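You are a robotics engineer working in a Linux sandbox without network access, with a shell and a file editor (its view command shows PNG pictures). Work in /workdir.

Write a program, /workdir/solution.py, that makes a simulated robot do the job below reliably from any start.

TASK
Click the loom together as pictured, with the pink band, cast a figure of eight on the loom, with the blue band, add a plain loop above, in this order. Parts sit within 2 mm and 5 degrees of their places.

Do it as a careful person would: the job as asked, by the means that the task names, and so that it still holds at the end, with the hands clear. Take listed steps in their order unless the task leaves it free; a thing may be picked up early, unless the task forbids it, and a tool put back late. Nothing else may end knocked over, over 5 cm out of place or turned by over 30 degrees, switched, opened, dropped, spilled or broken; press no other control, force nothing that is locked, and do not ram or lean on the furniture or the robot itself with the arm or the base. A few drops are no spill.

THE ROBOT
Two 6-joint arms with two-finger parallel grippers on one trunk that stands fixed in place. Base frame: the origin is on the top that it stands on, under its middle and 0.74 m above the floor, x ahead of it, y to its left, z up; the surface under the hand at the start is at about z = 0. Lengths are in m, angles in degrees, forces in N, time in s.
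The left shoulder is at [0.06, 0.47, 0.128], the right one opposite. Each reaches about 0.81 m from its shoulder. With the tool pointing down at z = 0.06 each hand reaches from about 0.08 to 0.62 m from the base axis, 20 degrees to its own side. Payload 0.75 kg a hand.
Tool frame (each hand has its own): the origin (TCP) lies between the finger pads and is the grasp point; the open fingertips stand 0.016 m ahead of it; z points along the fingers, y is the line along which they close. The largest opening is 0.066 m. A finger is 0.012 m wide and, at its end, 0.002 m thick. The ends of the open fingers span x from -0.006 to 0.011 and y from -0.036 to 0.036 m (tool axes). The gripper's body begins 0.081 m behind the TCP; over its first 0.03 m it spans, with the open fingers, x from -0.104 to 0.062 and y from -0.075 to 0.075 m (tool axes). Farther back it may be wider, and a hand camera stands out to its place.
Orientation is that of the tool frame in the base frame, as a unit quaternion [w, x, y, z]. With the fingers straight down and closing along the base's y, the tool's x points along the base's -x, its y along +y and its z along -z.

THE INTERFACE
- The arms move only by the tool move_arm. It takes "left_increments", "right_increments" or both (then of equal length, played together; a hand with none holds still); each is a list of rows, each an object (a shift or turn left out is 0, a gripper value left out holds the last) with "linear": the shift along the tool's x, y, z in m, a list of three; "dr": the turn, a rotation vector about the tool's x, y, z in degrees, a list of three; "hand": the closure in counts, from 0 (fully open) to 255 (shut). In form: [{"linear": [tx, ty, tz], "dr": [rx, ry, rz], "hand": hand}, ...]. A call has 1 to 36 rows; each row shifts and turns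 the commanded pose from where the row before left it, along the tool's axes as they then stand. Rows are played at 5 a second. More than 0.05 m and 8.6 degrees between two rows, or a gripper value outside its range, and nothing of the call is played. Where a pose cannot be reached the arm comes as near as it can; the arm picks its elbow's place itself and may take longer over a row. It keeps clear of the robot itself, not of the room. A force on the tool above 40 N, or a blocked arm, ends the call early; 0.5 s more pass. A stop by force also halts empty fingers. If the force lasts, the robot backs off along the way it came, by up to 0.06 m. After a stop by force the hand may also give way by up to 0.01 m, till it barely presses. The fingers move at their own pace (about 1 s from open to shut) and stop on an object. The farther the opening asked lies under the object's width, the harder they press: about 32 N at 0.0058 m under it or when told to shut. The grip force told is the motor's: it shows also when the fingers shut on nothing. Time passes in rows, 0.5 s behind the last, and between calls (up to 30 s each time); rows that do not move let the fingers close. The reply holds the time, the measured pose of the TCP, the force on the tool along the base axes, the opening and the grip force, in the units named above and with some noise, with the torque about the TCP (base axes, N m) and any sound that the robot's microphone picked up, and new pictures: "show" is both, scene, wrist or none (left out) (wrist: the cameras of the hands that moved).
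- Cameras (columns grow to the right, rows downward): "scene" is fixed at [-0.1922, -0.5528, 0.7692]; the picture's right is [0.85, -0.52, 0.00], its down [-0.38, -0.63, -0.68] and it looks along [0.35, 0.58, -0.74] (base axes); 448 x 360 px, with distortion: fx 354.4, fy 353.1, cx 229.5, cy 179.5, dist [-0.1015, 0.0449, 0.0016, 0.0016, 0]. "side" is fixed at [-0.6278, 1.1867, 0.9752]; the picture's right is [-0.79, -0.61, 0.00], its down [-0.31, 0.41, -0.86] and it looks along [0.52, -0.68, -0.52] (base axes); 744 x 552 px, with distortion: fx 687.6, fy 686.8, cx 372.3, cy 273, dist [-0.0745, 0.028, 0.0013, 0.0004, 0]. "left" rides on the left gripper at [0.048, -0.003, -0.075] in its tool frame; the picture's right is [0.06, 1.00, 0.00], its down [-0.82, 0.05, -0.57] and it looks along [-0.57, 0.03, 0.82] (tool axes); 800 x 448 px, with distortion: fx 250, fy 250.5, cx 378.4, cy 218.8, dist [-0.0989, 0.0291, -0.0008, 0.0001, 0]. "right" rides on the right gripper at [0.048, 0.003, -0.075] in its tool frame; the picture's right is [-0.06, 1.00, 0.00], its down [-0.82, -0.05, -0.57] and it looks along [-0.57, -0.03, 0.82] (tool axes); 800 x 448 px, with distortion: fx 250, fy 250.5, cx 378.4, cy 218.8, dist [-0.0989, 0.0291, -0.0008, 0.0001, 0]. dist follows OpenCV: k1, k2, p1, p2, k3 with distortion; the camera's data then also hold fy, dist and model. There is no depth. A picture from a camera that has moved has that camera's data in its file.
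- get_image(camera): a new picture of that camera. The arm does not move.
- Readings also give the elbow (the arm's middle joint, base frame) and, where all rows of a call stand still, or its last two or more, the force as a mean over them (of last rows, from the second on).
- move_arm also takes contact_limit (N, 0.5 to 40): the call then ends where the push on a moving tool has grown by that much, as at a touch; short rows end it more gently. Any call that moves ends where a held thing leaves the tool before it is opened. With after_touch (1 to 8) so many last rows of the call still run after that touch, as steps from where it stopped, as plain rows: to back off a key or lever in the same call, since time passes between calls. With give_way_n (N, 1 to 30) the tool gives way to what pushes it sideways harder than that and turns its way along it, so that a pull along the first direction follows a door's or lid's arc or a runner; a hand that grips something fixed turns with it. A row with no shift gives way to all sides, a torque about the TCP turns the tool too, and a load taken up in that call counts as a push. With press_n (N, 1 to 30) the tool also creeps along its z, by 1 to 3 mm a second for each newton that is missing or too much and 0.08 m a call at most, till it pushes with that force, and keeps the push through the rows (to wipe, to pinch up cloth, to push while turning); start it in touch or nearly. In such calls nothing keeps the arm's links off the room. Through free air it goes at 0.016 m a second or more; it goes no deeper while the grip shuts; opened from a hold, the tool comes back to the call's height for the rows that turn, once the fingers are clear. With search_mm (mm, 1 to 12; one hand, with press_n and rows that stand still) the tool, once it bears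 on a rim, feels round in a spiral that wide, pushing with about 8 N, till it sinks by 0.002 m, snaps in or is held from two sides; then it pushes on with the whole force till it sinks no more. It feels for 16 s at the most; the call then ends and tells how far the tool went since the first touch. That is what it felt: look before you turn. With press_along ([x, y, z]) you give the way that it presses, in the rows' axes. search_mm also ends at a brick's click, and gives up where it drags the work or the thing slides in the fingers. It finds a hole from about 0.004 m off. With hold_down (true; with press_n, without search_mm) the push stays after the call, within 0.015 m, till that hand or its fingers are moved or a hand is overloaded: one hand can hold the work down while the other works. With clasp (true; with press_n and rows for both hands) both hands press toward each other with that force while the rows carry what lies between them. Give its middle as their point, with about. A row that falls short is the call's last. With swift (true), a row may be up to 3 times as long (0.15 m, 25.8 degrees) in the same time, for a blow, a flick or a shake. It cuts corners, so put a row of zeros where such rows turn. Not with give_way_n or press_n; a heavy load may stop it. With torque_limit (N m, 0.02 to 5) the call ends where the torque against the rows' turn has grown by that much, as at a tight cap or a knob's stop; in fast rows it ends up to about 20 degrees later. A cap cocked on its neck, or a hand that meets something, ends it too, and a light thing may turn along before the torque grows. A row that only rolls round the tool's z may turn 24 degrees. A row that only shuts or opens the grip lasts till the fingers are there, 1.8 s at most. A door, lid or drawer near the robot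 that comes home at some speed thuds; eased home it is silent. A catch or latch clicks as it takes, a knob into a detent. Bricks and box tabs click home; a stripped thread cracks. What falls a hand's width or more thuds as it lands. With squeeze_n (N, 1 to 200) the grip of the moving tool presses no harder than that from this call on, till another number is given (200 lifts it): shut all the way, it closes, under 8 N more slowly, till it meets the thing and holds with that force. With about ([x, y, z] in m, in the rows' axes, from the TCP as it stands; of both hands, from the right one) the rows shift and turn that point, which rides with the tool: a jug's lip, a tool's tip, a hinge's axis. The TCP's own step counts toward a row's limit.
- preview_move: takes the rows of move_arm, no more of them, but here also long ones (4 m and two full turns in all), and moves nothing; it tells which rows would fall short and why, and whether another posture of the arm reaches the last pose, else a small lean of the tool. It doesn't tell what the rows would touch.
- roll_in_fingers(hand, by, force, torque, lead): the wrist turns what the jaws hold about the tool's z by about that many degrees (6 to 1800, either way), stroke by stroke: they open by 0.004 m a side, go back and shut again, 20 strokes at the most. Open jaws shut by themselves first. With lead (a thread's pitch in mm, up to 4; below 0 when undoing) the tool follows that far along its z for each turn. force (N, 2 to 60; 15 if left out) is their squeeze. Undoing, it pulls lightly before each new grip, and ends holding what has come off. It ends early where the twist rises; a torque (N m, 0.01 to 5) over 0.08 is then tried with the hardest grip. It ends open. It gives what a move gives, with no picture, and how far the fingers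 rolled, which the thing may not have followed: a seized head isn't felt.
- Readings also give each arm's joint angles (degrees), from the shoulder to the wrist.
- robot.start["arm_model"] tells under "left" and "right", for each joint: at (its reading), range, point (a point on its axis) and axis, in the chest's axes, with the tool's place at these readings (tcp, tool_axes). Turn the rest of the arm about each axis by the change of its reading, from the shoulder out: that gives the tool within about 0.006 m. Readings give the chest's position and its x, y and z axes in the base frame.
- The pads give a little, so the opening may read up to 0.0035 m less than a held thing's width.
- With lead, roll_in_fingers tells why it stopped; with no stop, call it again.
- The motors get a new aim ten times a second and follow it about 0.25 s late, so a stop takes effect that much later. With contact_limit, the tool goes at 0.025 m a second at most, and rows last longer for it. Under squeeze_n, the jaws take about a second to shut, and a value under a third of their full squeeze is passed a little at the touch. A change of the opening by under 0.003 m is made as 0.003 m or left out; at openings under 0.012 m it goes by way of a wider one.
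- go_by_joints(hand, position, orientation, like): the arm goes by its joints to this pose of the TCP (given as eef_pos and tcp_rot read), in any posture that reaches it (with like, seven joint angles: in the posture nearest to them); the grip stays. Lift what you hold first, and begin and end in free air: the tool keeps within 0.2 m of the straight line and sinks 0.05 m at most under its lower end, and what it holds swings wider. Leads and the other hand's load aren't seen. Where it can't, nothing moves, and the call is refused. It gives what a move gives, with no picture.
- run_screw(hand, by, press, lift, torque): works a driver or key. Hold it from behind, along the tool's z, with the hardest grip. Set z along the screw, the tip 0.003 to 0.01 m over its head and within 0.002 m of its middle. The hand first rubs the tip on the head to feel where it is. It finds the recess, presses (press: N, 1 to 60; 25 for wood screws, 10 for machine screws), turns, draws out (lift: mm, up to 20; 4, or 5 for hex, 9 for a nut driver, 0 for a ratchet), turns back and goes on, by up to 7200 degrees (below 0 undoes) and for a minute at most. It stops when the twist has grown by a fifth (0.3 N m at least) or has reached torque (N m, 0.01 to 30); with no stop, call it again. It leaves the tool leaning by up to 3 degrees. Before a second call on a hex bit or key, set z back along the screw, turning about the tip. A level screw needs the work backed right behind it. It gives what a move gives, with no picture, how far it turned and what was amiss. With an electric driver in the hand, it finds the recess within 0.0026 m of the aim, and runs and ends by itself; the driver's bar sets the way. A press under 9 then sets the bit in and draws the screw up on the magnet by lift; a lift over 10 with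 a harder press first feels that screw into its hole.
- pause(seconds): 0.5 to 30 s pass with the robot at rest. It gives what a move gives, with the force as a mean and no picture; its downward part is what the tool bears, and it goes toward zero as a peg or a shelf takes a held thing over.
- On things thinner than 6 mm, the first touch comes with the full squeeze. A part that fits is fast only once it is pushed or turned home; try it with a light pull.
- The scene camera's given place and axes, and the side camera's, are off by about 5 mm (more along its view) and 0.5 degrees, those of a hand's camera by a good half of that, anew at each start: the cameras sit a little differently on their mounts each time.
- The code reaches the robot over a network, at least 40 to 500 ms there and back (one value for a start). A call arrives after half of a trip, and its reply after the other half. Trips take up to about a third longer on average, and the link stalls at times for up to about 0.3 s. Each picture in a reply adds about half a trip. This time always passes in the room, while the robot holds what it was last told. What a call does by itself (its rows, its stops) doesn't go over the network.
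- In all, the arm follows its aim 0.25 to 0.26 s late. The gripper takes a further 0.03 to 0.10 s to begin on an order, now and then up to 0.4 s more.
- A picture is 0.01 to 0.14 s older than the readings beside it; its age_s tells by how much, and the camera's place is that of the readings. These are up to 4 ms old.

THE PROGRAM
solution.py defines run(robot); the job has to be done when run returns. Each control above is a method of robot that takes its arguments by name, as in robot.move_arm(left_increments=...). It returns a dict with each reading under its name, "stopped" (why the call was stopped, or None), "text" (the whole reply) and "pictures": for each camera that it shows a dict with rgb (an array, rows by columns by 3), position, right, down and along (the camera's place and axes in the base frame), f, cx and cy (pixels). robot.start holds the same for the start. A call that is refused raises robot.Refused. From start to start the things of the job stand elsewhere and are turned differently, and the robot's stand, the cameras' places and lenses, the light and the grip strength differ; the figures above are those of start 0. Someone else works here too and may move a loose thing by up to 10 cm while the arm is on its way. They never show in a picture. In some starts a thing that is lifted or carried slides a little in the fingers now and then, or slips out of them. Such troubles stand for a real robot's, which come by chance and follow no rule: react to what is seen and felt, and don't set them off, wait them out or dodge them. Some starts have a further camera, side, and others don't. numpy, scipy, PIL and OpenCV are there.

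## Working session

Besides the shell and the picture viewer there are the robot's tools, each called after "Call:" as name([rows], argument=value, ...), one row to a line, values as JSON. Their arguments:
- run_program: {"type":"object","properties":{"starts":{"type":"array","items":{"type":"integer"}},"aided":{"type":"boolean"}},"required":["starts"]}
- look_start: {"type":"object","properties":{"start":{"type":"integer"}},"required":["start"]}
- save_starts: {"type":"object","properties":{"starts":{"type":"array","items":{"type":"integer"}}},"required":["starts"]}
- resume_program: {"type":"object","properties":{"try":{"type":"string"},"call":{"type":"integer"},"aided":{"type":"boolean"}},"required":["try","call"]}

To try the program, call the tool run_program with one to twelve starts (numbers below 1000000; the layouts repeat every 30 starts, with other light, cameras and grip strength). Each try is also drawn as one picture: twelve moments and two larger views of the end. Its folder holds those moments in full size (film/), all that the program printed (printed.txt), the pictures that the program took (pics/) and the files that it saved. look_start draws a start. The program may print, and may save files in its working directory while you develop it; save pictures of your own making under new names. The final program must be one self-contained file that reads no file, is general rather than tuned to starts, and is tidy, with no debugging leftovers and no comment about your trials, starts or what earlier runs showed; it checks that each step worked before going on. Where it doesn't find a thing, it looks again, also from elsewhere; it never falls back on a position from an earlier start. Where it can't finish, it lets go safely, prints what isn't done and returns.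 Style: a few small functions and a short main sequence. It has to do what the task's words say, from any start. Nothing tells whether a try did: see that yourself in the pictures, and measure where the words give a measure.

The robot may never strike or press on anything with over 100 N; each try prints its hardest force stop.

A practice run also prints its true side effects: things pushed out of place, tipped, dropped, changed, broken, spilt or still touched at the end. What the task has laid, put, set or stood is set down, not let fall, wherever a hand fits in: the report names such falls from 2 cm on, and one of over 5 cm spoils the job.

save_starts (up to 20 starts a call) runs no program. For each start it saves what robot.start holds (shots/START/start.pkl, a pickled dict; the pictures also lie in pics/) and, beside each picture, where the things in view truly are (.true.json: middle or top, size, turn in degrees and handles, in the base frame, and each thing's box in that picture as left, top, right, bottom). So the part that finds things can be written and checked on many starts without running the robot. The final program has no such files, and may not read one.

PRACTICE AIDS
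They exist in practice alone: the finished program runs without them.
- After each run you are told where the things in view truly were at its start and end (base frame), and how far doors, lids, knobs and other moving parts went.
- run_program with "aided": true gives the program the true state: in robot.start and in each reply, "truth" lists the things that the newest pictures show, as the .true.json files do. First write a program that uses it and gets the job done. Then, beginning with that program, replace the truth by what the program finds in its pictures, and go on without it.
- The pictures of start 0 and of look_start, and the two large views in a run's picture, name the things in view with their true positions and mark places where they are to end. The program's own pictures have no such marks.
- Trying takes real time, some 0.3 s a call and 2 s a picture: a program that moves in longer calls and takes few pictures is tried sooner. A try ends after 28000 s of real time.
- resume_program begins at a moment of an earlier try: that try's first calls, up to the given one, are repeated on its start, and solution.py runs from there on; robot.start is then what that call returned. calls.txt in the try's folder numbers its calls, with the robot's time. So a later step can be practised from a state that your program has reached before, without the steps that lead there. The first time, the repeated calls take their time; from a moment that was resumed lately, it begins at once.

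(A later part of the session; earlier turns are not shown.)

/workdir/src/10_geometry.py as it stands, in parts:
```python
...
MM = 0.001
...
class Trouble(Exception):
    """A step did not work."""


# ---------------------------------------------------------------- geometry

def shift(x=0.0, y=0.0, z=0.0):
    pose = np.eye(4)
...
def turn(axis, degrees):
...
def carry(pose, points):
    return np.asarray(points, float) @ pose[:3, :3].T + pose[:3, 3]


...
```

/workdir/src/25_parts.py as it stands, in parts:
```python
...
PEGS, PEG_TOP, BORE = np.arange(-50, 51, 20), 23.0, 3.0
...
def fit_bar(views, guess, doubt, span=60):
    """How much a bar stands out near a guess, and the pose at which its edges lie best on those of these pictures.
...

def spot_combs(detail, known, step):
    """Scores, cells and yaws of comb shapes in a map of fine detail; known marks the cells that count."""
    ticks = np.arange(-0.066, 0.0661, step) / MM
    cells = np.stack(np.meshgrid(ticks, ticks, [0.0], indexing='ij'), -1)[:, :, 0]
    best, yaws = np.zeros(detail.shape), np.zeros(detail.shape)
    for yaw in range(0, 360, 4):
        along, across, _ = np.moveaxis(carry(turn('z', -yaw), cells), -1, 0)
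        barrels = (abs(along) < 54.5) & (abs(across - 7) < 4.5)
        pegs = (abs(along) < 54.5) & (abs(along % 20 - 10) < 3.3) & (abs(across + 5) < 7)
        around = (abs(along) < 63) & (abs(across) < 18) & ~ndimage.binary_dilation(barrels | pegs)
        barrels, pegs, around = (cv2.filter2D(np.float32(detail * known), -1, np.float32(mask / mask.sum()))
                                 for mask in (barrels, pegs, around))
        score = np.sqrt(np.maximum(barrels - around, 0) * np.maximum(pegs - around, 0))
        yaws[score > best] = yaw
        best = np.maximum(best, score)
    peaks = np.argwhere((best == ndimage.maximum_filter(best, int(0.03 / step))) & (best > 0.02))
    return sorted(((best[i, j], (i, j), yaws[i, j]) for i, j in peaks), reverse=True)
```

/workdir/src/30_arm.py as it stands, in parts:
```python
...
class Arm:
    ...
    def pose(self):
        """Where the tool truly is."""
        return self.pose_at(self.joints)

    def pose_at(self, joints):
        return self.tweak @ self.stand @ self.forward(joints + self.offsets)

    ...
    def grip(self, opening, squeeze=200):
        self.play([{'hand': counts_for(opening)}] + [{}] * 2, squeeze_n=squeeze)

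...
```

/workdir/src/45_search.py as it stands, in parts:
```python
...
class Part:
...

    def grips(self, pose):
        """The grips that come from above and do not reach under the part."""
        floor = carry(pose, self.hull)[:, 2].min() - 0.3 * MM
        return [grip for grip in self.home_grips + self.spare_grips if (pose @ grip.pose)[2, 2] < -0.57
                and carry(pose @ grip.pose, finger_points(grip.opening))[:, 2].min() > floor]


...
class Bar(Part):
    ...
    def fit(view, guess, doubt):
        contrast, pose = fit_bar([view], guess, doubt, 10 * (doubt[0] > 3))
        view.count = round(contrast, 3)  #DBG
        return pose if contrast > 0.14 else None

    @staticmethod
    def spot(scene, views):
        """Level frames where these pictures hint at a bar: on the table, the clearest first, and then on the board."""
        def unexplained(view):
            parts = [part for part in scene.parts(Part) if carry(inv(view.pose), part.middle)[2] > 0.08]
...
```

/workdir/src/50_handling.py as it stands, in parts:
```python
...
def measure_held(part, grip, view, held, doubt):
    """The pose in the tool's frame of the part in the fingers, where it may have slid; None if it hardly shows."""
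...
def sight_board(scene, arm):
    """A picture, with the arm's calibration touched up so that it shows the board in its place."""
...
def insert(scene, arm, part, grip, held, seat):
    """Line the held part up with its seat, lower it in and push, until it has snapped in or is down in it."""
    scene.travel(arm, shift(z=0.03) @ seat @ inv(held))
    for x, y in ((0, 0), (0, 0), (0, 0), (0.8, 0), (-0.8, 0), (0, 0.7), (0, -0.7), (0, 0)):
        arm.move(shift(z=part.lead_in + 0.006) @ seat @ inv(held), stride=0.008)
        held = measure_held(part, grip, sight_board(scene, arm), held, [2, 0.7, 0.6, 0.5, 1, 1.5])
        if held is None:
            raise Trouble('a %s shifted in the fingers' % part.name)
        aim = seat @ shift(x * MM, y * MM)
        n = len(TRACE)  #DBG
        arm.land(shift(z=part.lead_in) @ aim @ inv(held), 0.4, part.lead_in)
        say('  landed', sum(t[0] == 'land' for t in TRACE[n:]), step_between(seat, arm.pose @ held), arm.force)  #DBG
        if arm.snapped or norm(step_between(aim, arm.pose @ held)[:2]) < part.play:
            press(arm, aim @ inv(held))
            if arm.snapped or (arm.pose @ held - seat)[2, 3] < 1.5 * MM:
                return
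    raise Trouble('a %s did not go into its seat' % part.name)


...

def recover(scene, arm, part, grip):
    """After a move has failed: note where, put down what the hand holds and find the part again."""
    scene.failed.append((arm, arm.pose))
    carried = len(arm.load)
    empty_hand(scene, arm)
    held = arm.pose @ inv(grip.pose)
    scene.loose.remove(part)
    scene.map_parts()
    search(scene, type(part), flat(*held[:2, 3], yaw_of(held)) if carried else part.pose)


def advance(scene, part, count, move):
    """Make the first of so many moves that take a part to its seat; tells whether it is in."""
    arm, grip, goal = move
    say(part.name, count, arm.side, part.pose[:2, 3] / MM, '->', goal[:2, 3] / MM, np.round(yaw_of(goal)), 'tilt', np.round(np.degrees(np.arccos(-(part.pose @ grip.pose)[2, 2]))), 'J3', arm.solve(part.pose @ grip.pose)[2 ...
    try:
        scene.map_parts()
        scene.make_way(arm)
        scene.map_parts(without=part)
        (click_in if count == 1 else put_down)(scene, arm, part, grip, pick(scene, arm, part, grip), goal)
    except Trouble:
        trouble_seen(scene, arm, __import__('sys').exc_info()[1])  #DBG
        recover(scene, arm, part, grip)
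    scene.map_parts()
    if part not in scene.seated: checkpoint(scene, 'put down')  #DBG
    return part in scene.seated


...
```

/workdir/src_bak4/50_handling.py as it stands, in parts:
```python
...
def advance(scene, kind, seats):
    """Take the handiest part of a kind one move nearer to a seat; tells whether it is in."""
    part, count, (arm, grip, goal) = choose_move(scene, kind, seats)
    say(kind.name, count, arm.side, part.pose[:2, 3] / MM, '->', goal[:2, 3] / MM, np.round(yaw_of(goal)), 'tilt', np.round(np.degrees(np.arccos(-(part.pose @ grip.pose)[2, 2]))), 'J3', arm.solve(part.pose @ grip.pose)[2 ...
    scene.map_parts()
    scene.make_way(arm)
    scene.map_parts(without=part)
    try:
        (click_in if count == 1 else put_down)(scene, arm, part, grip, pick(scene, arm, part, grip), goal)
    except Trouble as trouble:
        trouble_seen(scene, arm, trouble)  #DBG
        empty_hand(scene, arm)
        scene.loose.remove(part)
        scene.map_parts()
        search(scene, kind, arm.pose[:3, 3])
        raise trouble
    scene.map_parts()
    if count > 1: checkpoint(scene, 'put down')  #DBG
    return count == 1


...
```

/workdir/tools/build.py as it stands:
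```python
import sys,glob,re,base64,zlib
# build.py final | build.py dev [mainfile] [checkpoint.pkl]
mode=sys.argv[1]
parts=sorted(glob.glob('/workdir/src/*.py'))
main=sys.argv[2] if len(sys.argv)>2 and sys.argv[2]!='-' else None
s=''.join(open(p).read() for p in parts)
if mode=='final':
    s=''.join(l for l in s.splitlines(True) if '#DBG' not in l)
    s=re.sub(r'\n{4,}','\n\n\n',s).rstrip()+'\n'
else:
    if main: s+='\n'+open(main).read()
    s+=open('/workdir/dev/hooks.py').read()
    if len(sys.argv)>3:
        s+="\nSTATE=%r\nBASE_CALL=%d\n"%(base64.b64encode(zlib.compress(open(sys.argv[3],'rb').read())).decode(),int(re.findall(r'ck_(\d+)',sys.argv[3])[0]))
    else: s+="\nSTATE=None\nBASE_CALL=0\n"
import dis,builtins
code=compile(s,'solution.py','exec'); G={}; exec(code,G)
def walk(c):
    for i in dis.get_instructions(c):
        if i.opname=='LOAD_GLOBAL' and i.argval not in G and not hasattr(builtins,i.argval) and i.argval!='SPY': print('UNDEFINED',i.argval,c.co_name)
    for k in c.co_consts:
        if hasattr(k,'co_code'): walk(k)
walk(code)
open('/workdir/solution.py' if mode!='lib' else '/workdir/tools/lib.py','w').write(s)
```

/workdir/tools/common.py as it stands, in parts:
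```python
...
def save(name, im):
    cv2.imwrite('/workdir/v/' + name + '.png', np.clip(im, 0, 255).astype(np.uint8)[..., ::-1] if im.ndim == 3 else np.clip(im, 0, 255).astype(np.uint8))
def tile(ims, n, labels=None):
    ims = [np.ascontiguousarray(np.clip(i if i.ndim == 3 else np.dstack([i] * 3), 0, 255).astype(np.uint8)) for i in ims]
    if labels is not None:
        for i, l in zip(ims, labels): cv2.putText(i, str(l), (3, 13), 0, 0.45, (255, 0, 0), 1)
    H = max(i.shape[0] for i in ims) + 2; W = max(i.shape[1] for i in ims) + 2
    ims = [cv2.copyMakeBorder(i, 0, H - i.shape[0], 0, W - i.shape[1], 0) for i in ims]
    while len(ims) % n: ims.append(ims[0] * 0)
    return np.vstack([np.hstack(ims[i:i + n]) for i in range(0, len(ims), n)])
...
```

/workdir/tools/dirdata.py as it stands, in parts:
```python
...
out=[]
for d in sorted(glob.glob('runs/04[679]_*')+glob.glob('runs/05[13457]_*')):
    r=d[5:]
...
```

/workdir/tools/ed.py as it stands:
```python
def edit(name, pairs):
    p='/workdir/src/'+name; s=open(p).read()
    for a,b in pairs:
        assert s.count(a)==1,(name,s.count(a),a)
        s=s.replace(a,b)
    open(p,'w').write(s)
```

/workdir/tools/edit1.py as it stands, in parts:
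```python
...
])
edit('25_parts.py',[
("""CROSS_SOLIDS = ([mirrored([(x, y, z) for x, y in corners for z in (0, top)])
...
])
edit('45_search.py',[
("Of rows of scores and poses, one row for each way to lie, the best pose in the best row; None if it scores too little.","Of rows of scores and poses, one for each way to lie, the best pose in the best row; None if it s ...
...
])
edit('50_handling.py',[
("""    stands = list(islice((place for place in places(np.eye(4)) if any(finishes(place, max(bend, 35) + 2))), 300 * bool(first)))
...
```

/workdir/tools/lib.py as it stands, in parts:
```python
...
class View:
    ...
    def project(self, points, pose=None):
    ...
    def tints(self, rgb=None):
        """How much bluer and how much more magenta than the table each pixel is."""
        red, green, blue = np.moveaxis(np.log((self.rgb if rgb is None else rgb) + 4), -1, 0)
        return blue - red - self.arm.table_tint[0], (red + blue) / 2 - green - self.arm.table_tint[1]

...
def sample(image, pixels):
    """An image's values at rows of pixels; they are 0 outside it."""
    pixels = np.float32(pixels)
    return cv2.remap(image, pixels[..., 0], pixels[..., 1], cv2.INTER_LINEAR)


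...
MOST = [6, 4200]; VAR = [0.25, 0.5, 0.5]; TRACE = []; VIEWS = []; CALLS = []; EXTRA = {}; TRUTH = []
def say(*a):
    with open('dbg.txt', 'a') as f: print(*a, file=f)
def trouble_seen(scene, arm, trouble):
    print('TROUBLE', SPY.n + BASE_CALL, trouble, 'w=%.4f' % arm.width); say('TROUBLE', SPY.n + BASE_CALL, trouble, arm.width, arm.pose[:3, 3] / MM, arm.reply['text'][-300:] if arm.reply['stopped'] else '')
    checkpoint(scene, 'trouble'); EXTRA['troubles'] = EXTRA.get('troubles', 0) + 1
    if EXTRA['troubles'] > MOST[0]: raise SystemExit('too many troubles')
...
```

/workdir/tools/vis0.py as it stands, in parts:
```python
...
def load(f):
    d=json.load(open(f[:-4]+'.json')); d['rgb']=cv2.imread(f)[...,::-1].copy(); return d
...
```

```bash
cd /workdir && cat > /tmp/e.py <<'EOF'
import sys; sys.path.insert(0,'/workdir/tools')
from ed import edit
edit('10_geometry.py', [('''    """A step did not work."""
''','''    """A step did not work."""


class Backwards(Trouble):
    """The held part points the other way than it was taken to."""
''')])
edit('25_parts.py', [('''def spot_combs(detail, known, step):''','''def gap_ahead(view, pose):
    """How much better the nearest peg's top, a ring with a gap, fits a bar at this pose than one that is turned round."""
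    def likeness(way, along, aside):
        pixels = view.project(carry(pose, (disc * [way, 1, 1] + [peg + along, aside, PEG_TOP]) * MM))[None]
        seen = sample(view.free, pixels)[0] > 0.99
        return np.corrcoef(-sample(blue, pixels)[0, seen], ring[seen])[0, 1] if seen.mean() > 0.6 else np.nan

    disc = np.array([(x, y, 0) for x, y in product(np.arange(-4, 4.1, 0.25), repeat=2) if np.hypot(x, y) < 4.2])
    bearings = np.degrees(abs(np.arctan2(disc[:, 1], disc[:, 0])))
    ring = np.exp(-((norm(disc, axis=1) - 3.2) / 0.6) ** 2) * np.clip((bearings - 47.5) / 15, 0, 1)
    peg, blue = PEGS[-1] * np.sign((inv(pose) @ view.pose)[0, 3]), np.float32(view.tints()[0])
    ahead, behind = (np.max([likeness(way, *off) for off in product((-0.5, 0, 0.5), (-0.4, 0, 0.4))]) for way in (1, -1))
    return np.nan_to_num(ahead - behind)


def spot_combs(detail, known, step):''')])
edit('45_search.py', [('''    def grips(self, pose):
''','''    def backwards(self, view, pose):
        """Whether a picture from over the board shows the part to point the other way than this pose does."""
        return False

    def grips(self, pose):
'''),
('''        return pose if contrast > 0.14 else None
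''','''        return pose if contrast > 0.14 else None

    def backwards(self, view, pose):
        say('  gap', round(float(gap_ahead(view, pose)), 2), round((inv(pose) @ view.pose)[0, 3] / MM))  #DBG
        return gap_ahead(view, pose) < -0.04
''')])
edit('50_handling.py', [('''        held = measure_held(part, grip, sight_board(scene, arm), held, [2, 0.7, 0.6, 0.5, 1, 1.5])
        if held is None:
            raise Trouble('a %s shifted in the fingers' % part.name)
''','''        view = sight_board(scene, arm)
        held = measure_held(part, grip, view, held, [2, 0.7, 0.6, 0.5, 1, 1.5])
        if held is None:
            raise Trouble('a %s shifted in the fingers' % part.name)
        if part.backwards(view, arm.pose @ held):
            raise Backwards('a %s is the wrong way round' % part.name)
'''),
('''def recover(scene, arm, part, grip):''','''def recover(scene, arm, part, grip, trouble):'''),
('''    held = arm.pose @ inv(grip.pose)
''','''    held = arm.pose @ inv(grip.pose) @ turn('z', 180 * isinstance(trouble, Backwards))
'''),
('''    except Trouble:
        trouble_seen(scene, arm, __import__('sys').exc_info()[1])  #DBG
        recover(scene, arm, part, grip)''','''    except Trouble as trouble:
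        trouble_seen(scene, arm, trouble)  #DBG
        recover(scene, arm, part, grip, trouble)'''),
])
EOF
python /tmp/e.py && python tools/build.py lib && awk 'length>120 && !/#DBG/ {print FILENAME": "FNR": "length}' src/*.py
cat > tools/dirtest4.py <<'EOF'
from common import *
D=pickle.load(open('v/dir.pkl','rb'))
S=[]
for r,k,v,p in D:
    if k!='in han': continue
    if np.degrees(np.arccos(-v.arm.pose_at(v.joints)[2,2]))>15: continue
    c,q=fit_bar([v],p@turn('z',180),[2,0.7,0.6,0.5,1,1.5],0)
    S.append((np.sign((inv(p)@v.pose)[0,3]),gap_ahead(v,p),gap_ahead(v,q)))
    for kk in ('grain','free','sparkle'): v.__dict__.pop(kk,0)
S=np.array(S)
for s in (-1,1):
    T=S[S[:,0]==s]; print(s,len(T),'zero',(T[:,1]==0).sum(),'right',np.sort(T[T[:,1]!=0,1])[:8],np.median(T[:,1]),'wrong',np.sort(T[T[:,2]!=0,2])[-8:],np.median(T[:,2]))
EOF
python tools/dirtest4.py
```

```text
src/25_parts.py: 163: 122
src/25_parts.py: 173: 121
-1 113 zero 7 right [0.03 0.04 0.05 0.06 0.06 0.07 0.07 0.07] 0.18858867604921362 wrong [-0.07 -0.06 -0.06 -0.05 -0.05 -0.03 -0.02  0.  ] -0.20072875061808093
1 88 zero 3 right [0.23 0.25 0.26 0.29 0.31 0.35 0.35 0.36] 0.5334663773311303 wrong [-0.34 -0.32 -0.32 -0.31 -0.29 -0.24 -0.16 -0.1 ] -0.5211465499382569
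```

```bash
cd /workdir && cat > /tmp/e.py <<'EOF'
import sys; sys.path.insert(0,'/workdir/tools')
from ed import edit
edit('25_parts.py', [('fits a bar at this pose than one that is turned round."""','fits a bar at this pose than one turned round."""'),
('''    ahead, behind = (np.max([likeness(way, *off) for off in product((-0.5, 0, 0.5), (-0.4, 0, 0.4))]) for way in (1, -1))
''','''    offs = list(product((-0.5, 0, 0.5), (-0.4, 0, 0.4)))
    ahead, behind = (np.max([likeness(way, *off) for off in offs]) for way in (1, -1))
''')])
EOF
python /tmp/e.py
cat > dev/m22.py <<'EOF'
_fill = fill_seat
FLIPPED = []
def fill_seat2(scene, kind, seat):
    MOST[:] = 9, 5500
    if kind is Bar and not FLIPPED:
        FLIPPED.append(1)
        bars = [p for p in scene.loose if isinstance(p, Bar)]
        for p in bars[:2]:
            p.pose = p.pose @ turn('z', 180); say('FLIP', p.middle / MM)
    return _fill(scene, kind, seat)
JOB = [(j[0], fill_seat2 if j[1] is _fill else j[1], *j[2:]) for j in JOB]
EOF
python tools/build.py dev dev/m22.py && awk 'length>120 && !/#DBG/ {print FILENAME": "FNR": "length}' src/*.py
```

```text
(no output)
```

Call:
run_program(starts=[102,103,104,105,106,107,108,109], aided=true)

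```text
start 102: the program ran to its end; ended at 1414 s after 1091 calls; force stops 0; side effects: none; picture: runs/063_start102/film.png
truly, at the start (base frame, m): cross piece middle [0.206, 0.003, 0.005], turned 58.0 degrees; cross piece middle [0.186, -0.379, 0.005], turned -145.0 degrees; cross piece middle [0.416, -0.206, 0.005], turned 84.0 degrees; cross piece middle [0.112, -0.136, 0.005], turned -131.0 degrees; peg bar middle [0.077, 0.181, 0.004], turned -108.0 degrees; peg bar middle [0.384, 0.067, 0.004], turned -18.0 degrees; peg bar middle [0.446, -0.061, 0.004], turned -101.0 degrees; peg bar middle [0.414, 0.281, 0.004], turned -51.0 degrees; loom board middle [0.285, -0.03, 0.009], turned -90.0 degrees; cast-on chart middle [0.549, -0.25, 0.089], turned -90.0 degrees; leaflet middle [0.592, 0.209, 0.133], turned -87.0 degrees
truly, at the end (base frame, m): cross piece middle [0.285, 0.06, 0.019], turned 91.0 degrees; cross piece middle [0.285, -0.06, 0.019], turned -90.0 degrees; cross piece middle [0.285, -0.12, 0.019], turned 89.0 degrees; cross piece middle [0.285, 0.0, 0.019], turned -90.0 degrees; peg bar middle [0.268, -0.09, 0.026], turned -90.0 degrees; peg bar middle [0.268, 0.03, 0.026], turned -90.0 degrees; peg bar middle [0.302, -0.09, 0.026], turned -90.0 degrees; peg bar middle [0.302, 0.03, 0.026], turned -90.0 degrees; pink band middle [0.301, -0.131, 0.025]; loom board middle [0.285, -0.03, 0.009], turned -90.0 degrees; blue band middle [0.302, -0.13, 0.031]; cast-on chart middle [0.549, -0.25, 0.089], turned -90.0 degrees; notebook middle [0.585, -0.59, 0.007], turned -82.0 degrees; leaflet middle [0.592, 0.209, 0.133], turned -87.0 degrees
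TROUBLE 503 a peg bar is the wrong way round w=0.0079
TROUBLE 682 a peg bar is the wrong way round w=0.0079
cpu 109 calls 1091 t 1414

start 103: the program ran to its end; ended at 1719 s after 1212 calls; force stops 0; side effects: none; picture: runs/063_start103/film.png
truly, at the start (base frame, m): cross piece middle [0.098, -0.197, 0.005], turned -50.0 degrees; cross piece middle [0.19, 0.066, 0.005], turned 174.0 degrees; cross piece middle [0.373, -0.351, 0.005], turned -33.0 degrees; cross piece middle [0.341, -0.185, 0.005], turned -127.0 degrees; peg bar middle [0.179, 0.199, 0.004], turned -136.0 degrees; peg bar middle [0.23, 0.351, 0.004], turned -117.0 degrees; peg bar middle [0.367, 0.341, 0.004], turned 164.0 degrees; peg bar middle [0.442, 0.188, 0.004], turned 51.0 degrees; loom board middle [0.285, 0.02, 0.009], turned -90.0 degrees; cast-on chart middle [0.549, -0.2, 0.089], turned -90.0 degrees; leaflet middle [0.616, 0.239, 0.133], turned -92.0 degrees
truly, at the end (base frame, m): cross piece middle [0.285, 0.05, 0.019], turned -90.0 degrees; cross piece middle [0.285, 0.11, 0.019], turned 90.0 degrees; cross piece middle [0.285, -0.07, 0.019], turned -90.0 degrees; cross piece middle [0.285, -0.01, 0.019], turned -90.0 degrees; peg bar middle [0.302, -0.04, 0.026], turned -90.0 degrees; peg bar middle [0.268, 0.08, 0.026], turned -90.0 degrees; peg bar middle [0.302, 0.08, 0.026], turned -90.0 degrees; peg bar middle [0.268, -0.04, 0.026], turned -90.0 degrees; pink band middle [0.302, -0.081, 0.025]; loom board middle [0.285, 0.02, 0.009], turned -90.0 degrees; blue band middle [0.301, -0.08, 0.029]; notebook middle [0.585, -0.54, 0.007], turned -82.0 degrees; cast-on chart middle [0.549, -0.2, 0.089], turned -90.0 degrees; leaflet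 middle [0.616, 0.239, 0.133], turned -92.0 degrees
TROUBLE 484 a peg bar is the wrong way round w=0.0080
TROUBLE 815 a peg bar is the wrong way round w=0.0080
TROUBLE 961 the left arm was stopped (stopped in row 6 (left hand): the held thing left the tool; the commanded pose is now the measured one) w=0.0047
cpu 116 calls 1212 t 1719

start 104: the program ran to its end; ended at 2308 s after 1365 calls; force stops 0; side effects: none; picture: runs/063_start104/film.png
truly, at the start (base frame, m): cross piece middle [0.183, -0.298, 0.005], turned -114.0 degrees; cross piece middle [0.181, -0.39, 0.005], turned 98.0 degrees; cross piece middle [0.315, -0.347, 0.005], turned -9.0 degrees; cross piece middle [0.149, 0.005, 0.005], turned 56.0 degrees; peg bar middle [0.231, 0.132, 0.004], turned 176.0 degrees; peg bar middle [0.1, 0.146, 0.004], turned 156.0 degrees; peg bar middle [0.416, 0.001, 0.004], turned -89.0 degrees; peg bar middle [0.309, 0.275, 0.004], turned -139.0 degrees; pink band middle [0.345, -0.054, 0.015]; loom board middle [0.235, -0.08, 0.009], turned -90.0 degrees; cast-on chart middle [0.499, -0.3, 0.089], turned -90.0 degrees; leaflet middle [0.568, 0.078, 0.133], turned -89.0 degrees
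truly, at the end (base frame, m): cross piece middle [0.235, 0.01, 0.019], turned -90.0 degrees; cross piece middle [0.235, -0.17, 0.019], turned 90.0 degrees; cross piece middle [0.235, -0.05, 0.019], turned -90.0 degrees; cross piece middle [0.235, -0.11, 0.019], turned 90.0 degrees; peg bar middle [0.218, -0.14, 0.026], turned -90.0 degrees; peg bar middle [0.218, -0.02, 0.026], turned -90.0 degrees; peg bar middle [0.252, -0.02, 0.026], turned -90.0 degrees; peg bar middle [0.252, -0.14, 0.026], turned -90.0 degrees; pink band middle [0.251, -0.181, 0.025]; loom board middle [0.235, -0.08, 0.009], turned -90.0 degrees; blue band middle [0.252, -0.18, 0.03]; cast-on chart middle [0.499, -0.3, 0.089], turned -90.0 degrees; notebook middle [0.535, -0.64, 0.007], turned -82.0 degrees
TROUBLE 536 a peg bar is the wrong way round w=0.0080
TROUBLE 662 a peg bar is the wrong way round w=0.0080
TROUBLE 757 a peg bar shifted in the fingers w=0.0080
cpu 166 calls 1365 t 2308

start 105: the program ran to its end; ended at 2001 s after 1266 calls; force stops 0; side effects: none; picture: runs/063_start105/film.png
truly, at the start (base frame, m): cross piece middle [0.139, -0.165, 0.005], turned 12.0 degrees; cross piece middle [0.216, -0.316, 0.005], turned 180.0 degrees; cross piece middle [0.076, -0.178, 0.005], turned -95.0 degrees; cross piece middle [0.279, -0.196, 0.005], turned -50.0 degrees; peg bar middle [0.026, 0.167, 0.004], turned -11.0 degrees; peg bar middle [0.268, 0.194, 0.004], turned -93.0 degrees; peg bar middle [0.251, 0.404, 0.004], turned 135.0 degrees; peg bar middle [0.123, -0.062, 0.004], turned -85.0 degrees; loom board middle [0.185, 0.02, 0.009], turned -90.0 degrees; leaflet middle [0.489, 0.265, 0.133], turned -85.0 degrees; cast-on chart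 middle [0.449, -0.2, 0.089], turned -90.0 degrees
truly, at the end (base frame, m): cross piece middle [0.185, 0.05, 0.019], turned 90.0 degrees; cross piece middle [0.185, -0.01, 0.019], turned 90.0 degrees; cross piece middle [0.185, -0.07, 0.019], turned -90.0 degrees; cross piece middle [0.185, 0.11, 0.019], turned -90.0 degrees; peg bar middle [0.168, 0.08, 0.026], turned -90.0 degrees; peg bar middle [0.202, 0.08, 0.026], turned -90.0 degrees; peg bar middle [0.202, -0.04, 0.026], turned -90.0 degrees; peg bar middle [0.168, -0.04, 0.026], turned -90.0 degrees; pink band middle [0.201, -0.081, 0.024]; loom board middle [0.185, 0.02, 0.009], turned -90.0 degrees; blue band middle [0.201, -0.08, 0.031]; notebook middle [0.485, -0.54, 0.007], turned -82.0 degrees; leaflet middle [0.489, 0.265, 0.133], turned -85.0 degrees; cast-on chart middle [0.449, -0.2, 0.089], turned -90.0 degrees
TROUBLE 515 a peg bar is the wrong way round w=0.0080
TROUBLE 784 a peg bar was missed w=0.0338
TROUBLE 1049 a peg bar is the wrong way round w=0.0080
cpu 123 calls 1266 t 2001

start 106: the program ran to its end; ended at 1908 s after 1475 calls; force stops 0; side effects: none; picture: runs/063_start106/film.png
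truly, at the start (base frame, m): cross piece middle [0.239, -0.378, 0.005], turned -147.0 degrees; cross piece middle [0.201, -0.092, 0.005], turned -123.0 degrees; cross piece middle [0.074, -0.14, 0.005], turned 27.0 degrees; cross piece middle [0.338, -0.208, 0.005], turned -89.0 degrees; peg bar middle [0.026, 0.102, 0.004], turned 161.0 degrees; peg bar middle [0.342, 0.136, 0.004], turned 102.0 degrees; peg bar middle [0.308, 0.261, 0.004], turned -166.0 degrees; peg bar middle [0.099, 0.191, 0.004], turned 140.0 degrees; loom board middle [0.285, -0.03, 0.009], turned -90.0 degrees; cast-on chart middle [0.549, -0.25, 0.089], turned -90.0 degrees; leaflet middle [0.556, 0.152, 0.133], turned -92.0 degrees
truly, at the end (base frame, m): cross piece middle [0.285, -0.12, 0.019], turned -90.0 degrees; cross piece middle [0.285, 0.06, 0.019], turned -91.0 degrees; cross piece middle [0.285, -0.06, 0.019], turned 90.0 degrees; cross piece middle [0.285, 0.0, 0.019], turned -90.0 degrees; peg bar middle [0.302, -0.09, 0.026], turned 90.0 degrees; peg bar middle [0.268, -0.09, 0.026], turned -90.0 degrees; peg bar middle [0.302, 0.03, 0.026], turned -90.0 degrees; peg bar middle [0.268, 0.03, 0.026], turned 90.0 degrees; pink band middle [0.361, -0.136, 0.001]; loom board middle [0.285, -0.03, 0.009], turned -90.0 degrees; cast-on chart middle [0.549, -0.25, 0.089], turned -90.0 degrees; notebook middle [0.585, -0.59, 0.007], turned -82.0 degrees; leaflet middle [0.556, 0.152, 0.133], turned -92.0 degrees
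TROUBLE 520 a peg bar is the wrong way round w=0.0079
TROUBLE 787 the left arm was stopped (stopped in row 11 (left hand): the held thing left the tool; the commanded pose is now the measured one) w=0.0007
TROUBLE 854 a peg bar is the wrong way round w=0.0079
Stopped, as the pink band did not go round the pegs. Not done: the pink figure of eight, the blue loop.
cpu 154 calls 1475 t 1908

start 107: the program ran to its end; ended at 1486 s after 1089 calls; force stops 0; side effects: none; picture: runs/063_start107/film.png
truly, at the start (base frame, m): cross piece middle [0.071, 0.085, 0.005], turned 94.0 degrees; cross piece middle [0.219, -0.256, 0.005], turned -50.0 degrees; cross piece middle [0.031, -0.282, 0.005], turned -73.0 degrees; cross piece middle [0.196, -0.378, 0.005], turned -141.0 degrees; peg bar middle [0.132, 0.283, 0.004], turned 33.0 degrees; peg bar middle [-0.116, 0.087, 0.004], turned 135.0 degrees; peg bar middle [0.302, 0.151, 0.004], turned 79.0 degrees; peg bar middle [0.274, 0.042, 0.004], turned 169.0 degrees; pink band middle [0.245, -0.054, 0.015]; loom board middle [0.135, -0.08, 0.009], turned -90.0 degrees; leaflet middle [0.453, 0.086, 0.133], turned -92.0 degrees; cast-on chart middle [0.399, -0.3, 0.089], turned -90.0 degrees
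truly, at the end (base frame, m): cross piece middle [0.135, -0.17, 0.019], turned 90.0 degrees; cross piece middle [0.135, 0.01, 0.019], turned -90.0 degrees; cross piece middle [0.135, -0.11, 0.019], turned -90.0 degrees; cross piece middle [0.135, -0.05, 0.019], turned -90.0 degrees; peg bar middle [0.118, -0.02, 0.026], turned -90.0 degrees; peg bar middle [0.152, -0.02, 0.026], turned -90.0 degrees; peg bar middle [0.118, -0.14, 0.026], turned -90.0 degrees; peg bar middle [0.152, -0.14, 0.026], turned 90.0 degrees; pink band middle [0.151, -0.182, 0.032]; loom board middle [0.135, -0.08, 0.009], turned -90.0 degrees; blue band middle [0.151, -0.181, 0.03]; cast-on chart middle [0.399, -0.3, 0.089], turned -90.0 degrees; notebook middle [0.435, -0.64, 0.007], turned -82.0 degrees
TROUBLE 434 a peg bar is the wrong way round w=0.0080
cpu 86 calls 1089 t 1486

start 108: the program ran to its end; ended at 1811 s after 1116 calls; force stops 0; side effects: none; picture: runs/063_start108/film.png
truly, at the start (base frame, m): cross piece middle [0.271, -0.286, 0.005], turned -59.0 degrees; cross piece middle [0.086, -0.324, 0.005], turned 20.0 degrees; cross piece middle [0.309, -0.062, 0.005], turned -13.0 degrees; cross piece middle [0.237, -0.393, 0.005], turned 47.0 degrees; peg bar middle [0.317, 0.126, 0.004], turned -102.0 degrees; peg bar middle [0.075, 0.223, 0.004], turned 148.0 degrees; peg bar middle [0.215, 0.275, 0.004], turned 150.0 degrees; peg bar middle [0.173, 0.113, 0.004], turned -155.0 degrees; loom board middle [0.235, -0.08, 0.009], turned -90.0 degrees; leaflet middle [0.526, 0.13, 0.133], turned -88.0 degrees; cast-on chart middle [0.499, -0.3, 0.089], turned -90.0 degrees
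truly, at the end (base frame, m): cross piece middle [0.235, -0.05, 0.019], turned -90.0 degrees; cross piece middle [0.235, -0.17, 0.019], turned 90.0 degrees; cross piece middle [0.235, 0.01, 0.019], turned -90.0 degrees; cross piece middle [0.235, -0.11, 0.019], turned 89.0 degrees; peg bar middle [0.218, -0.02, 0.026], turned -90.0 degrees; peg bar middle [0.252, -0.02, 0.026], turned -90.0 degrees; peg bar middle [0.252, -0.14, 0.026], turned -90.0 degrees; peg bar middle [0.218, -0.14, 0.026], turned -90.0 degrees; pink band middle [0.251, -0.181, 0.026]; loom board middle [0.235, -0.08, 0.009], turned -90.0 degrees; blue band middle [0.252, -0.18, 0.03]; cast-on chart middle [0.499, -0.3, 0.089], turned -90.0 degrees; notebook middle [0.535, -0.64, 0.007], turned -82.0 degrees
TROUBLE 287 a cross piece was not where it had been w=0.0660
TROUBLE 531 a peg bar is the wrong way round w=0.0078
TROUBLE 721 a peg bar is the wrong way round w=0.0078
cpu 121 calls 1116 t 1811

start 109: the program ran to its end; ended at 1811 s after 1285 calls; force stops 0; side effects: none; picture: runs/063_start109/film.png
truly, at the start (base frame, m): cross piece middle [0.258, -0.261, 0.005], turned 171.0 degrees; cross piece middle [0.366, -0.104, 0.005], turned 75.0 degrees; cross piece middle [0.089, -0.311, 0.005], turned 36.0 degrees; cross piece middle [0.067, -0.078, 0.005], turned -24.0 degrees; peg bar middle [0.317, -0.017, 0.004], turned 92.0 degrees; peg bar middle [0.369, 0.119, 0.004], turned -70.0 degrees; peg bar middle [0.266, 0.376, 0.004], turned 28.0 degrees; peg bar middle [0.303, 0.258, 0.004], turned -80.0 degrees; loom board middle [0.235, 0.02, 0.009], turned -90.0 degrees; cast-on chart middle [0.499, -0.2, 0.089], turned -90.0 degrees; leaflet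 middle [0.554, 0.246, 0.133], turned -91.0 degrees
truly, at the end (base frame, m): cross piece middle [0.235, 0.11, 0.019], turned 90.0 degrees; cross piece middle [0.235, 0.05, 0.019], turned 90.0 degrees; cross piece middle [0.235, -0.01, 0.019], turned -90.0 degrees; cross piece middle [0.235, -0.07, 0.019], turned -90.0 degrees; peg bar middle [0.218, 0.08, 0.026], turned -90.0 degrees; peg bar middle [0.218, -0.04, 0.026], turned -90.0 degrees; peg bar middle [0.252, 0.08, 0.026], turned -90.0 degrees; peg bar middle [0.252, -0.04, 0.026], turned -90.0 degrees; pink band middle [0.252, -0.081, 0.026]; loom board middle [0.235, 0.02, 0.009], turned -90.0 degrees; blue band middle [0.252, -0.08, 0.03]; notebook middle [0.535, -0.54, 0.007], turned -82.0 degrees; cast-on chart middle [0.499, -0.2, 0.089], turned -90.0 degrees; leaflet middle [0.554, 0.246, 0.133], turned -91.0 degrees
TROUBLE 526 the left arm was stopped (stopped in row 7 (left hand): the held thing left the tool; the commanded pose is now the measured one) w=0.0008
TROUBLE 926 a peg bar is the wrong way round w=0.0078
TROUBLE 1033 the left arm was stopped (stopped in row 5 (left hand): the held thing left the tool; the commanded pose is now the measured one) w=0.0127
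TROUBLE 1075 a peg bar is the wrong way round w=0.0078
cpu 128 calls 1285 t 1811
```

```bash
cd /workdir; for s in 106 107; do echo == $s; grep -n -E "^peg bar|gap|FLIP|TROUBLE|hint|ck before|seated" runs/063_start$s/dbg.txt | sed -n '/FLIP/,$p' | cut -c1-170; done; echo; grep -h " gap " runs/063_*/dbg.txt | tr -d '\n' | sed 's/  gap/;/g'
```

```text
== 106
102:FLIP [298.28 261.61   4.12]
103:FLIP [ 19.11 102.41   4.11]
104:peg bar 2 left [301.07 250.46] -> [272. 180.] -120.0 tilt 47.0 J3 151.0 472
111:peg bar 1 left [272.4  179.61] -> [293.17  31.09] -90.0 tilt 0.0 J3 116.0 502
117:  gap -0.39 -46
118:TROUBLE 520 a peg bar is the wrong way round 0.0079 [293.4   27.17  43.58] 
123:  hint [196.  26.] 88 (array([191.3 ,  23.08,  11.5 ]), 88, array([-0.,  0.,  1.]))
125:peg bar 1 left [191.29  23.08] -> [293.17  31.09] -90.0 tilt 0.0 J3 89.0 589
131:  gap -0.01 -48
141:  seated True l36 0.305 [-0.71 -0.35 -1.13 -0.29 -0.03  0.01]
142:  ck before peg bar 2 629
143:peg bar 2 left [15.14 91.63] -> [208. -44.] -90.0 tilt 42.0 J3 147.0 660
151:peg bar 1 right [208.72 -42.73] -> [293.65 -88.91] -90.0 tilt 0.0 J3 91.0 703
157:  gap 0.09 46
166:  seated True r31 0.315 [ 0.38 -0.19 -1.21 -0.26 -0.22  0.22]
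167:  ck before peg bar 3 744
168:peg bar 2 left [ 84.28 182.97] -> [208.  68.] -90.0 tilt 47.0 J3 151.0 770
173:TROUBLE 787 the left arm was stopped (stopped in row 11 (left hand): the held thing left the tool; the commanded pose is now the measured one) 0.0007 [134.7  135.34  
182:  hint [ 92. 140.] -12 (array([ 92.36, 143.43,  11.5 ]), -10, array([-0.,  0.,  1.]))
184:peg bar 1 left [ 92.36 143.44] -> [259.77  30.96] -90.0 tilt 0.0 J3 123.0 835
190:  gap -0.05 -49
191:TROUBLE 854 a peg bar is the wrong way round 0.0079 [260.83  27.12  43.64] 
196:  hint [190.  26.] -92 (array([190.34,  23.22,  11.5 ]), -91, array([-0.,  0.,  1.]))
198:peg bar 1 left [190.34  23.22] -> [259.77  30.96] -90.0 tilt 0.0 J3 88.0 904
203:  gap -0.02 48
211:  seated True l54 0.253 [ 0.    0.7  -0.94 -0.39 -0.2  -0.13]
212:  ck before peg bar 4 936
213:peg bar 3 left [322.56 134.12] -> [180.5 -60. ] 90.0 tilt 0.0 J3 98.0 949
220:peg bar 2 right [179.52 -58.52] -> [208. -76.] 90.0 tilt 42.0 J3 86.0 987
228:peg bar 1 right [208.88 -77.43] -> [260.25 -89.04] -90.0 tilt 0.0 J3 101.0 1014
234:  gap 0.43 50
243:  seated True r36 0.274 [ 0.57  0.02 -1.72  0.18 -0.27 -0.34]
244:  ck before the pink figure of eight 1046
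== 107
101:FLIP [-116.05   85.58    4.17]
102:FLIP [277.38  42.28   3.92]
103:peg bar 2 left [-124.24   77.51] -> [ 48. 100.] 120.0 tilt 47.0 J3 136.0 373
111:peg bar 1 right [ 48.   100.57] -> [152.92 -21.03] -90.0 tilt 0.0 J3 46.0 414
117:  gap -0.13 43
118:TROUBLE 434 a peg bar is the wrong way round 0.008 [153.51 -18.15  43.3 ] 
123:  hint [ 92. 104.] -148 (array([ 93.38, 100.84,  11.5 ]), -150, array([0., 0., 1.]))
125:peg bar 1 right [ 93.38 100.84] -> [152.92 -21.03] -90.0 tilt 0.0 J3 45.0 506
131:  gap 0.24 43
138:  seated True r31 0.275 [ 0.49 -0.18 -1.62  0.1  -0.08 -0.05]
139:  ck before peg bar 2 539
140:peg bar 2 left [275.12  31.01] -> [208. -12.] 90.0 tilt 42.0 J3 115.0 566
148:peg bar 1 right [208.17 -11.26] -> [ 152.89 -141.03] -90.0 tilt 0.0 J3 83.0 602
155:  gap 0.0 41
163:  seated True r34 0.335 [-0.08 -0.22 -2.05  0.23 -0.46 -0.32]
164:  ck before peg bar 3 638
165:peg bar 2 left [126.89 291.24] -> [112. 100.] -150.0 tilt 42.0 J3 120.0 660
172:peg bar 1 left [111.76 101.66] -> [119.52 -21.02] -90.0 tilt 0.0 J3 113.0 690
178:  gap 0.26 -46
182:  gap 0.24 -46
186:  gap 0.29 -46
193:  seated True l38 0.287 [-1.15  0.05 -1.52  0.17 -0.04  0.32]
194:  ck before peg bar 4 735
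195:peg bar 3 left [293.15 151.24] -> [256.    8.5] 180.0 tilt 0.0 J3 105.0 747
202:peg bar 2 left [254.88   9.28] -> [208. -12.] -90.0 tilt 42.0 J3 118.0 785
210:peg bar 1 right [206.55 -11.96] -> [ 119.49 -141.02] -90.0 tilt 0.0 J3 82.0 826
215:  gap 0.41 43
222:  seated True r37 0.297 [ 0.05  0.04 -1.95  0.18 -0.07 -0.35]
223:  ck before the pink figure of eight 859
283:  ck before the blue loop 965

; -0.45 -47; 0.1 -46; -0.25 50; 0.62 48; 0.31 47; 0.58 47; -0.52 -48; 0.13 -48; 0.46 43; 0.5 43; -0.41 -48; 0.52 48; 0.24 -48; -0.25 47; -0.55 -43; 0.14 -43; 0.67 47; 0.34 -44; 0.52 45; -0.53 -44; 0.17 -46; 0.35 50; 0.46 51; 0.23 -44; -0.17 50; 0.49 -51; 0.46 -52; -0.39 -46; -0.01 -48; 0.09 46; -0.05 -49; -0.02 48; 0.43 50; -0.13 43; 0.24 43; 0.0 41; 0.26 -46; 0.24 -46; 0.29 -46; 0.41 43; -0.07 49; 0.31 52; 0.33 51; -0.16 49; 0.47 52; 0.0 -39; 0.37 48; 0.25 -47; 0.17 -47; -0.52 -48; 0.13 -46; -0.1 46; 0.5 51
```

```bash
cd /workdir && sed -e "s#glob.glob('runs/04\[679\]_\*')+glob.glob('runs/05\[13457\]_\*')#glob.glob('runs/063_*')#" -e "s#located|in hand|seated \\\\w+#in hand#" -e "s#v/dir.pkl#v/dir63.pkl#" tools/dirdata.py > tools/dirdata63.py && grep -n "glob\|re.match\|dump" tools/dirdata63.py && python tools/dirdata63.py
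cat > tools/dirtest5.py <<'EOF'
from common import *
D=pickle.load(open('v/dir.pkl','rb'))+pickle.load(open('v/dir63.pkl','rb'))
rows=[]
for r,k,v,p in D:
    if k!='in han': continue
    if np.degrees(np.arccos(-v.arm.pose_at(v.joints)[2,2]))>15: continue
    c,q=fit_bar([v],p@turn('z',180),[2,0.7,0.6,0.5,1,1.5],0); q=q@turn('z',180)
    eye=inv(p)[:3]@v.pose[:,3]/MM; side=int(np.sign(eye[0])); ims={}
    for pp,nm in ((p,0),(q,1)):
      for peg in (50,30,10):
        X,Y=np.meshgrid(np.arange(-6,6.01,.25),np.arange(-6,6.01,.25),indexing='ij')
        px=v.project(carry(pp,np.stack([X+peg*side,Y,X*0+PEG_TOP],-1)*MM))
        ims[nm,peg]=np.dstack([sample(v.rgb,px),sample(v.free,px)])
    for kk in ('grain','free','sparkle'): v.__dict__.pop(kk,0)
    rows.append((r,v.name,side,eye,ims))
pickle.dump(rows,open('v/dir3.pkl','wb')); print(len(rows))
EOF
python tools/dirtest5.py
```

```text
4:for d in sorted(glob.glob('runs/063_*')):
11:        m=re.match(r'(peg bar|cross piece) (\d)',l)
13:        m=re.match(r'  (in hand) ([lr]\d+) ',l)
26:pickle.dump(out,open('v/dir63.pkl','wb'))
063_start102 6; 063_start103 13; 063_start104 19; 063_start105 27; 063_start106 30; 063_start107 37; 063_start108 44; 063_start109 50; 251
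```

```bash
cd /workdir && cat > tools/dirtest6.py <<'EOF'
from common import *
R=pickle.load(open('v/dir3.pkl','rb'))
X,Y=np.meshgrid(np.arange(-6,6.01,.25),np.arange(-6,6.01,.25),indexing='ij')
def ncc(F,ok,T,M):
    m=ok&M
    if m.sum()<0.6*M.sum(): return np.nan
    a=F[m]-F[m].mean(); b=T[m]-T[m].mean()
    return a@b/(norm(a)*norm(b)+1e-9)
def tmpl(cx,cy,way,r,gap,inner,w):
    x=(X-cx)*way; y=Y-cy; rr=np.hypot(x,y); a=abs(np.degrees(np.arctan2(y,x)))
    T=np.exp(-((rr-r)/w)**2)*np.clip((a-gap)/15+.5,0,1)+inner*np.exp(-((rr-1.1)/w)**2)*np.clip((a-70)/15+.5,0,1)
    return T, rr<r+1.0
warm=lambda g:np.log((g[...,0]+4)/(g[...,2]+4)); red=lambda g:np.log(g[...,0]+8); both=lambda g:red(g)+2*warm(g)
ims=[];lab=[]
for peg in (50,30,10):
  for s in (-1,1):
    G=[r[4][0,peg] for r in R if r[2]==s]; w=np.sum([g[...,3]>.99 for g in G],0)+1e-9
    for f in (red,warm):
        m=np.sum([(f(g)-np.median(f(g)[g[...,3]>.99]))*(g[...,3]>.99) for g in G if (g[...,3]>.99).any()],0)/w
        ims.append(cv2.resize(128+400*m[::-1],None,fx=3,fy=3)); lab.append('%d %d'%(peg,s))
for r in R:
    if '106' in r[0] or '107' in r[0] and abs(r[3][0])<42:
        for peg in (50,30):
            g=r[4][0,peg]; ims.append(cv2.resize((g[::-1,:,:3]-g[...,:3].mean())*3+128,None,fx=3,fy=3)); lab.append('%s %d'%(r[1],r[3][0]))
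save('a',tile(ims,8,lab))
for nm,f in (('warm',warm),('both',both),('red',red)):
  TT={way:[tmpl(cx,cy,way,3.2,55,0,.6) for cx in (-.5,0,.5) for cy in (-.4,0,.4)] for way in (1,-1)}
  for peg in (50,30,10):
    o=[]
    for s in (-1,1):
        S=[]
        for q in R:
            if q[2]==s:
                for n in (0,1):
                    g=q[4][n,peg]; F=f(g); ok=g[...,3]>.99
                    a,b=[np.array([ncc(F,ok,*t) for t in TT[way]]) for way in (1,-1)]
                    S.append(a.max()-b.max())
        S=np.array(S)
        o.append('%d/%d %5.2f %5.2f %5.2f'%(np.isnan(S).sum(),len(S),np.nanmin(S),np.nanpercentile(S,5),np.nanmedian(S)))
    print(nm,peg,' | '.join(o),flush=True)
EOF
python tools/dirtest6.py
```

```text
warm 50 17/276 -0.06  0.07  0.21 | 6/226  0.10  0.29  0.52
warm 30 0/276 -0.12  0.02  0.28 | 0/226 -0.56 -0.24  0.04
warm 10 271/276 -0.20 -0.15  0.02 | 223/226  0.23  0.23  0.26
both 50 17/276 -0.17 -0.01  0.23 | 6/226  0.10  0.36  0.58
both 30 0/276 -0.21 -0.09  0.21 | 0/226 -0.52 -0.11  0.11
both 10 271/276 -0.48 -0.43 -0.20 | 223/226  0.01  0.02  0.06
red 50 17/276 -0.26 -0.06  0.21 | 6/226 -0.30  0.17  0.56
red 30 0/276 -0.23 -0.13  0.17 | 0/226 -0.39 -0.04  0.11
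red 10 271/276 -0.46 -0.41 -0.20 | 223/226 -0.20 -0.19 -0.05
```

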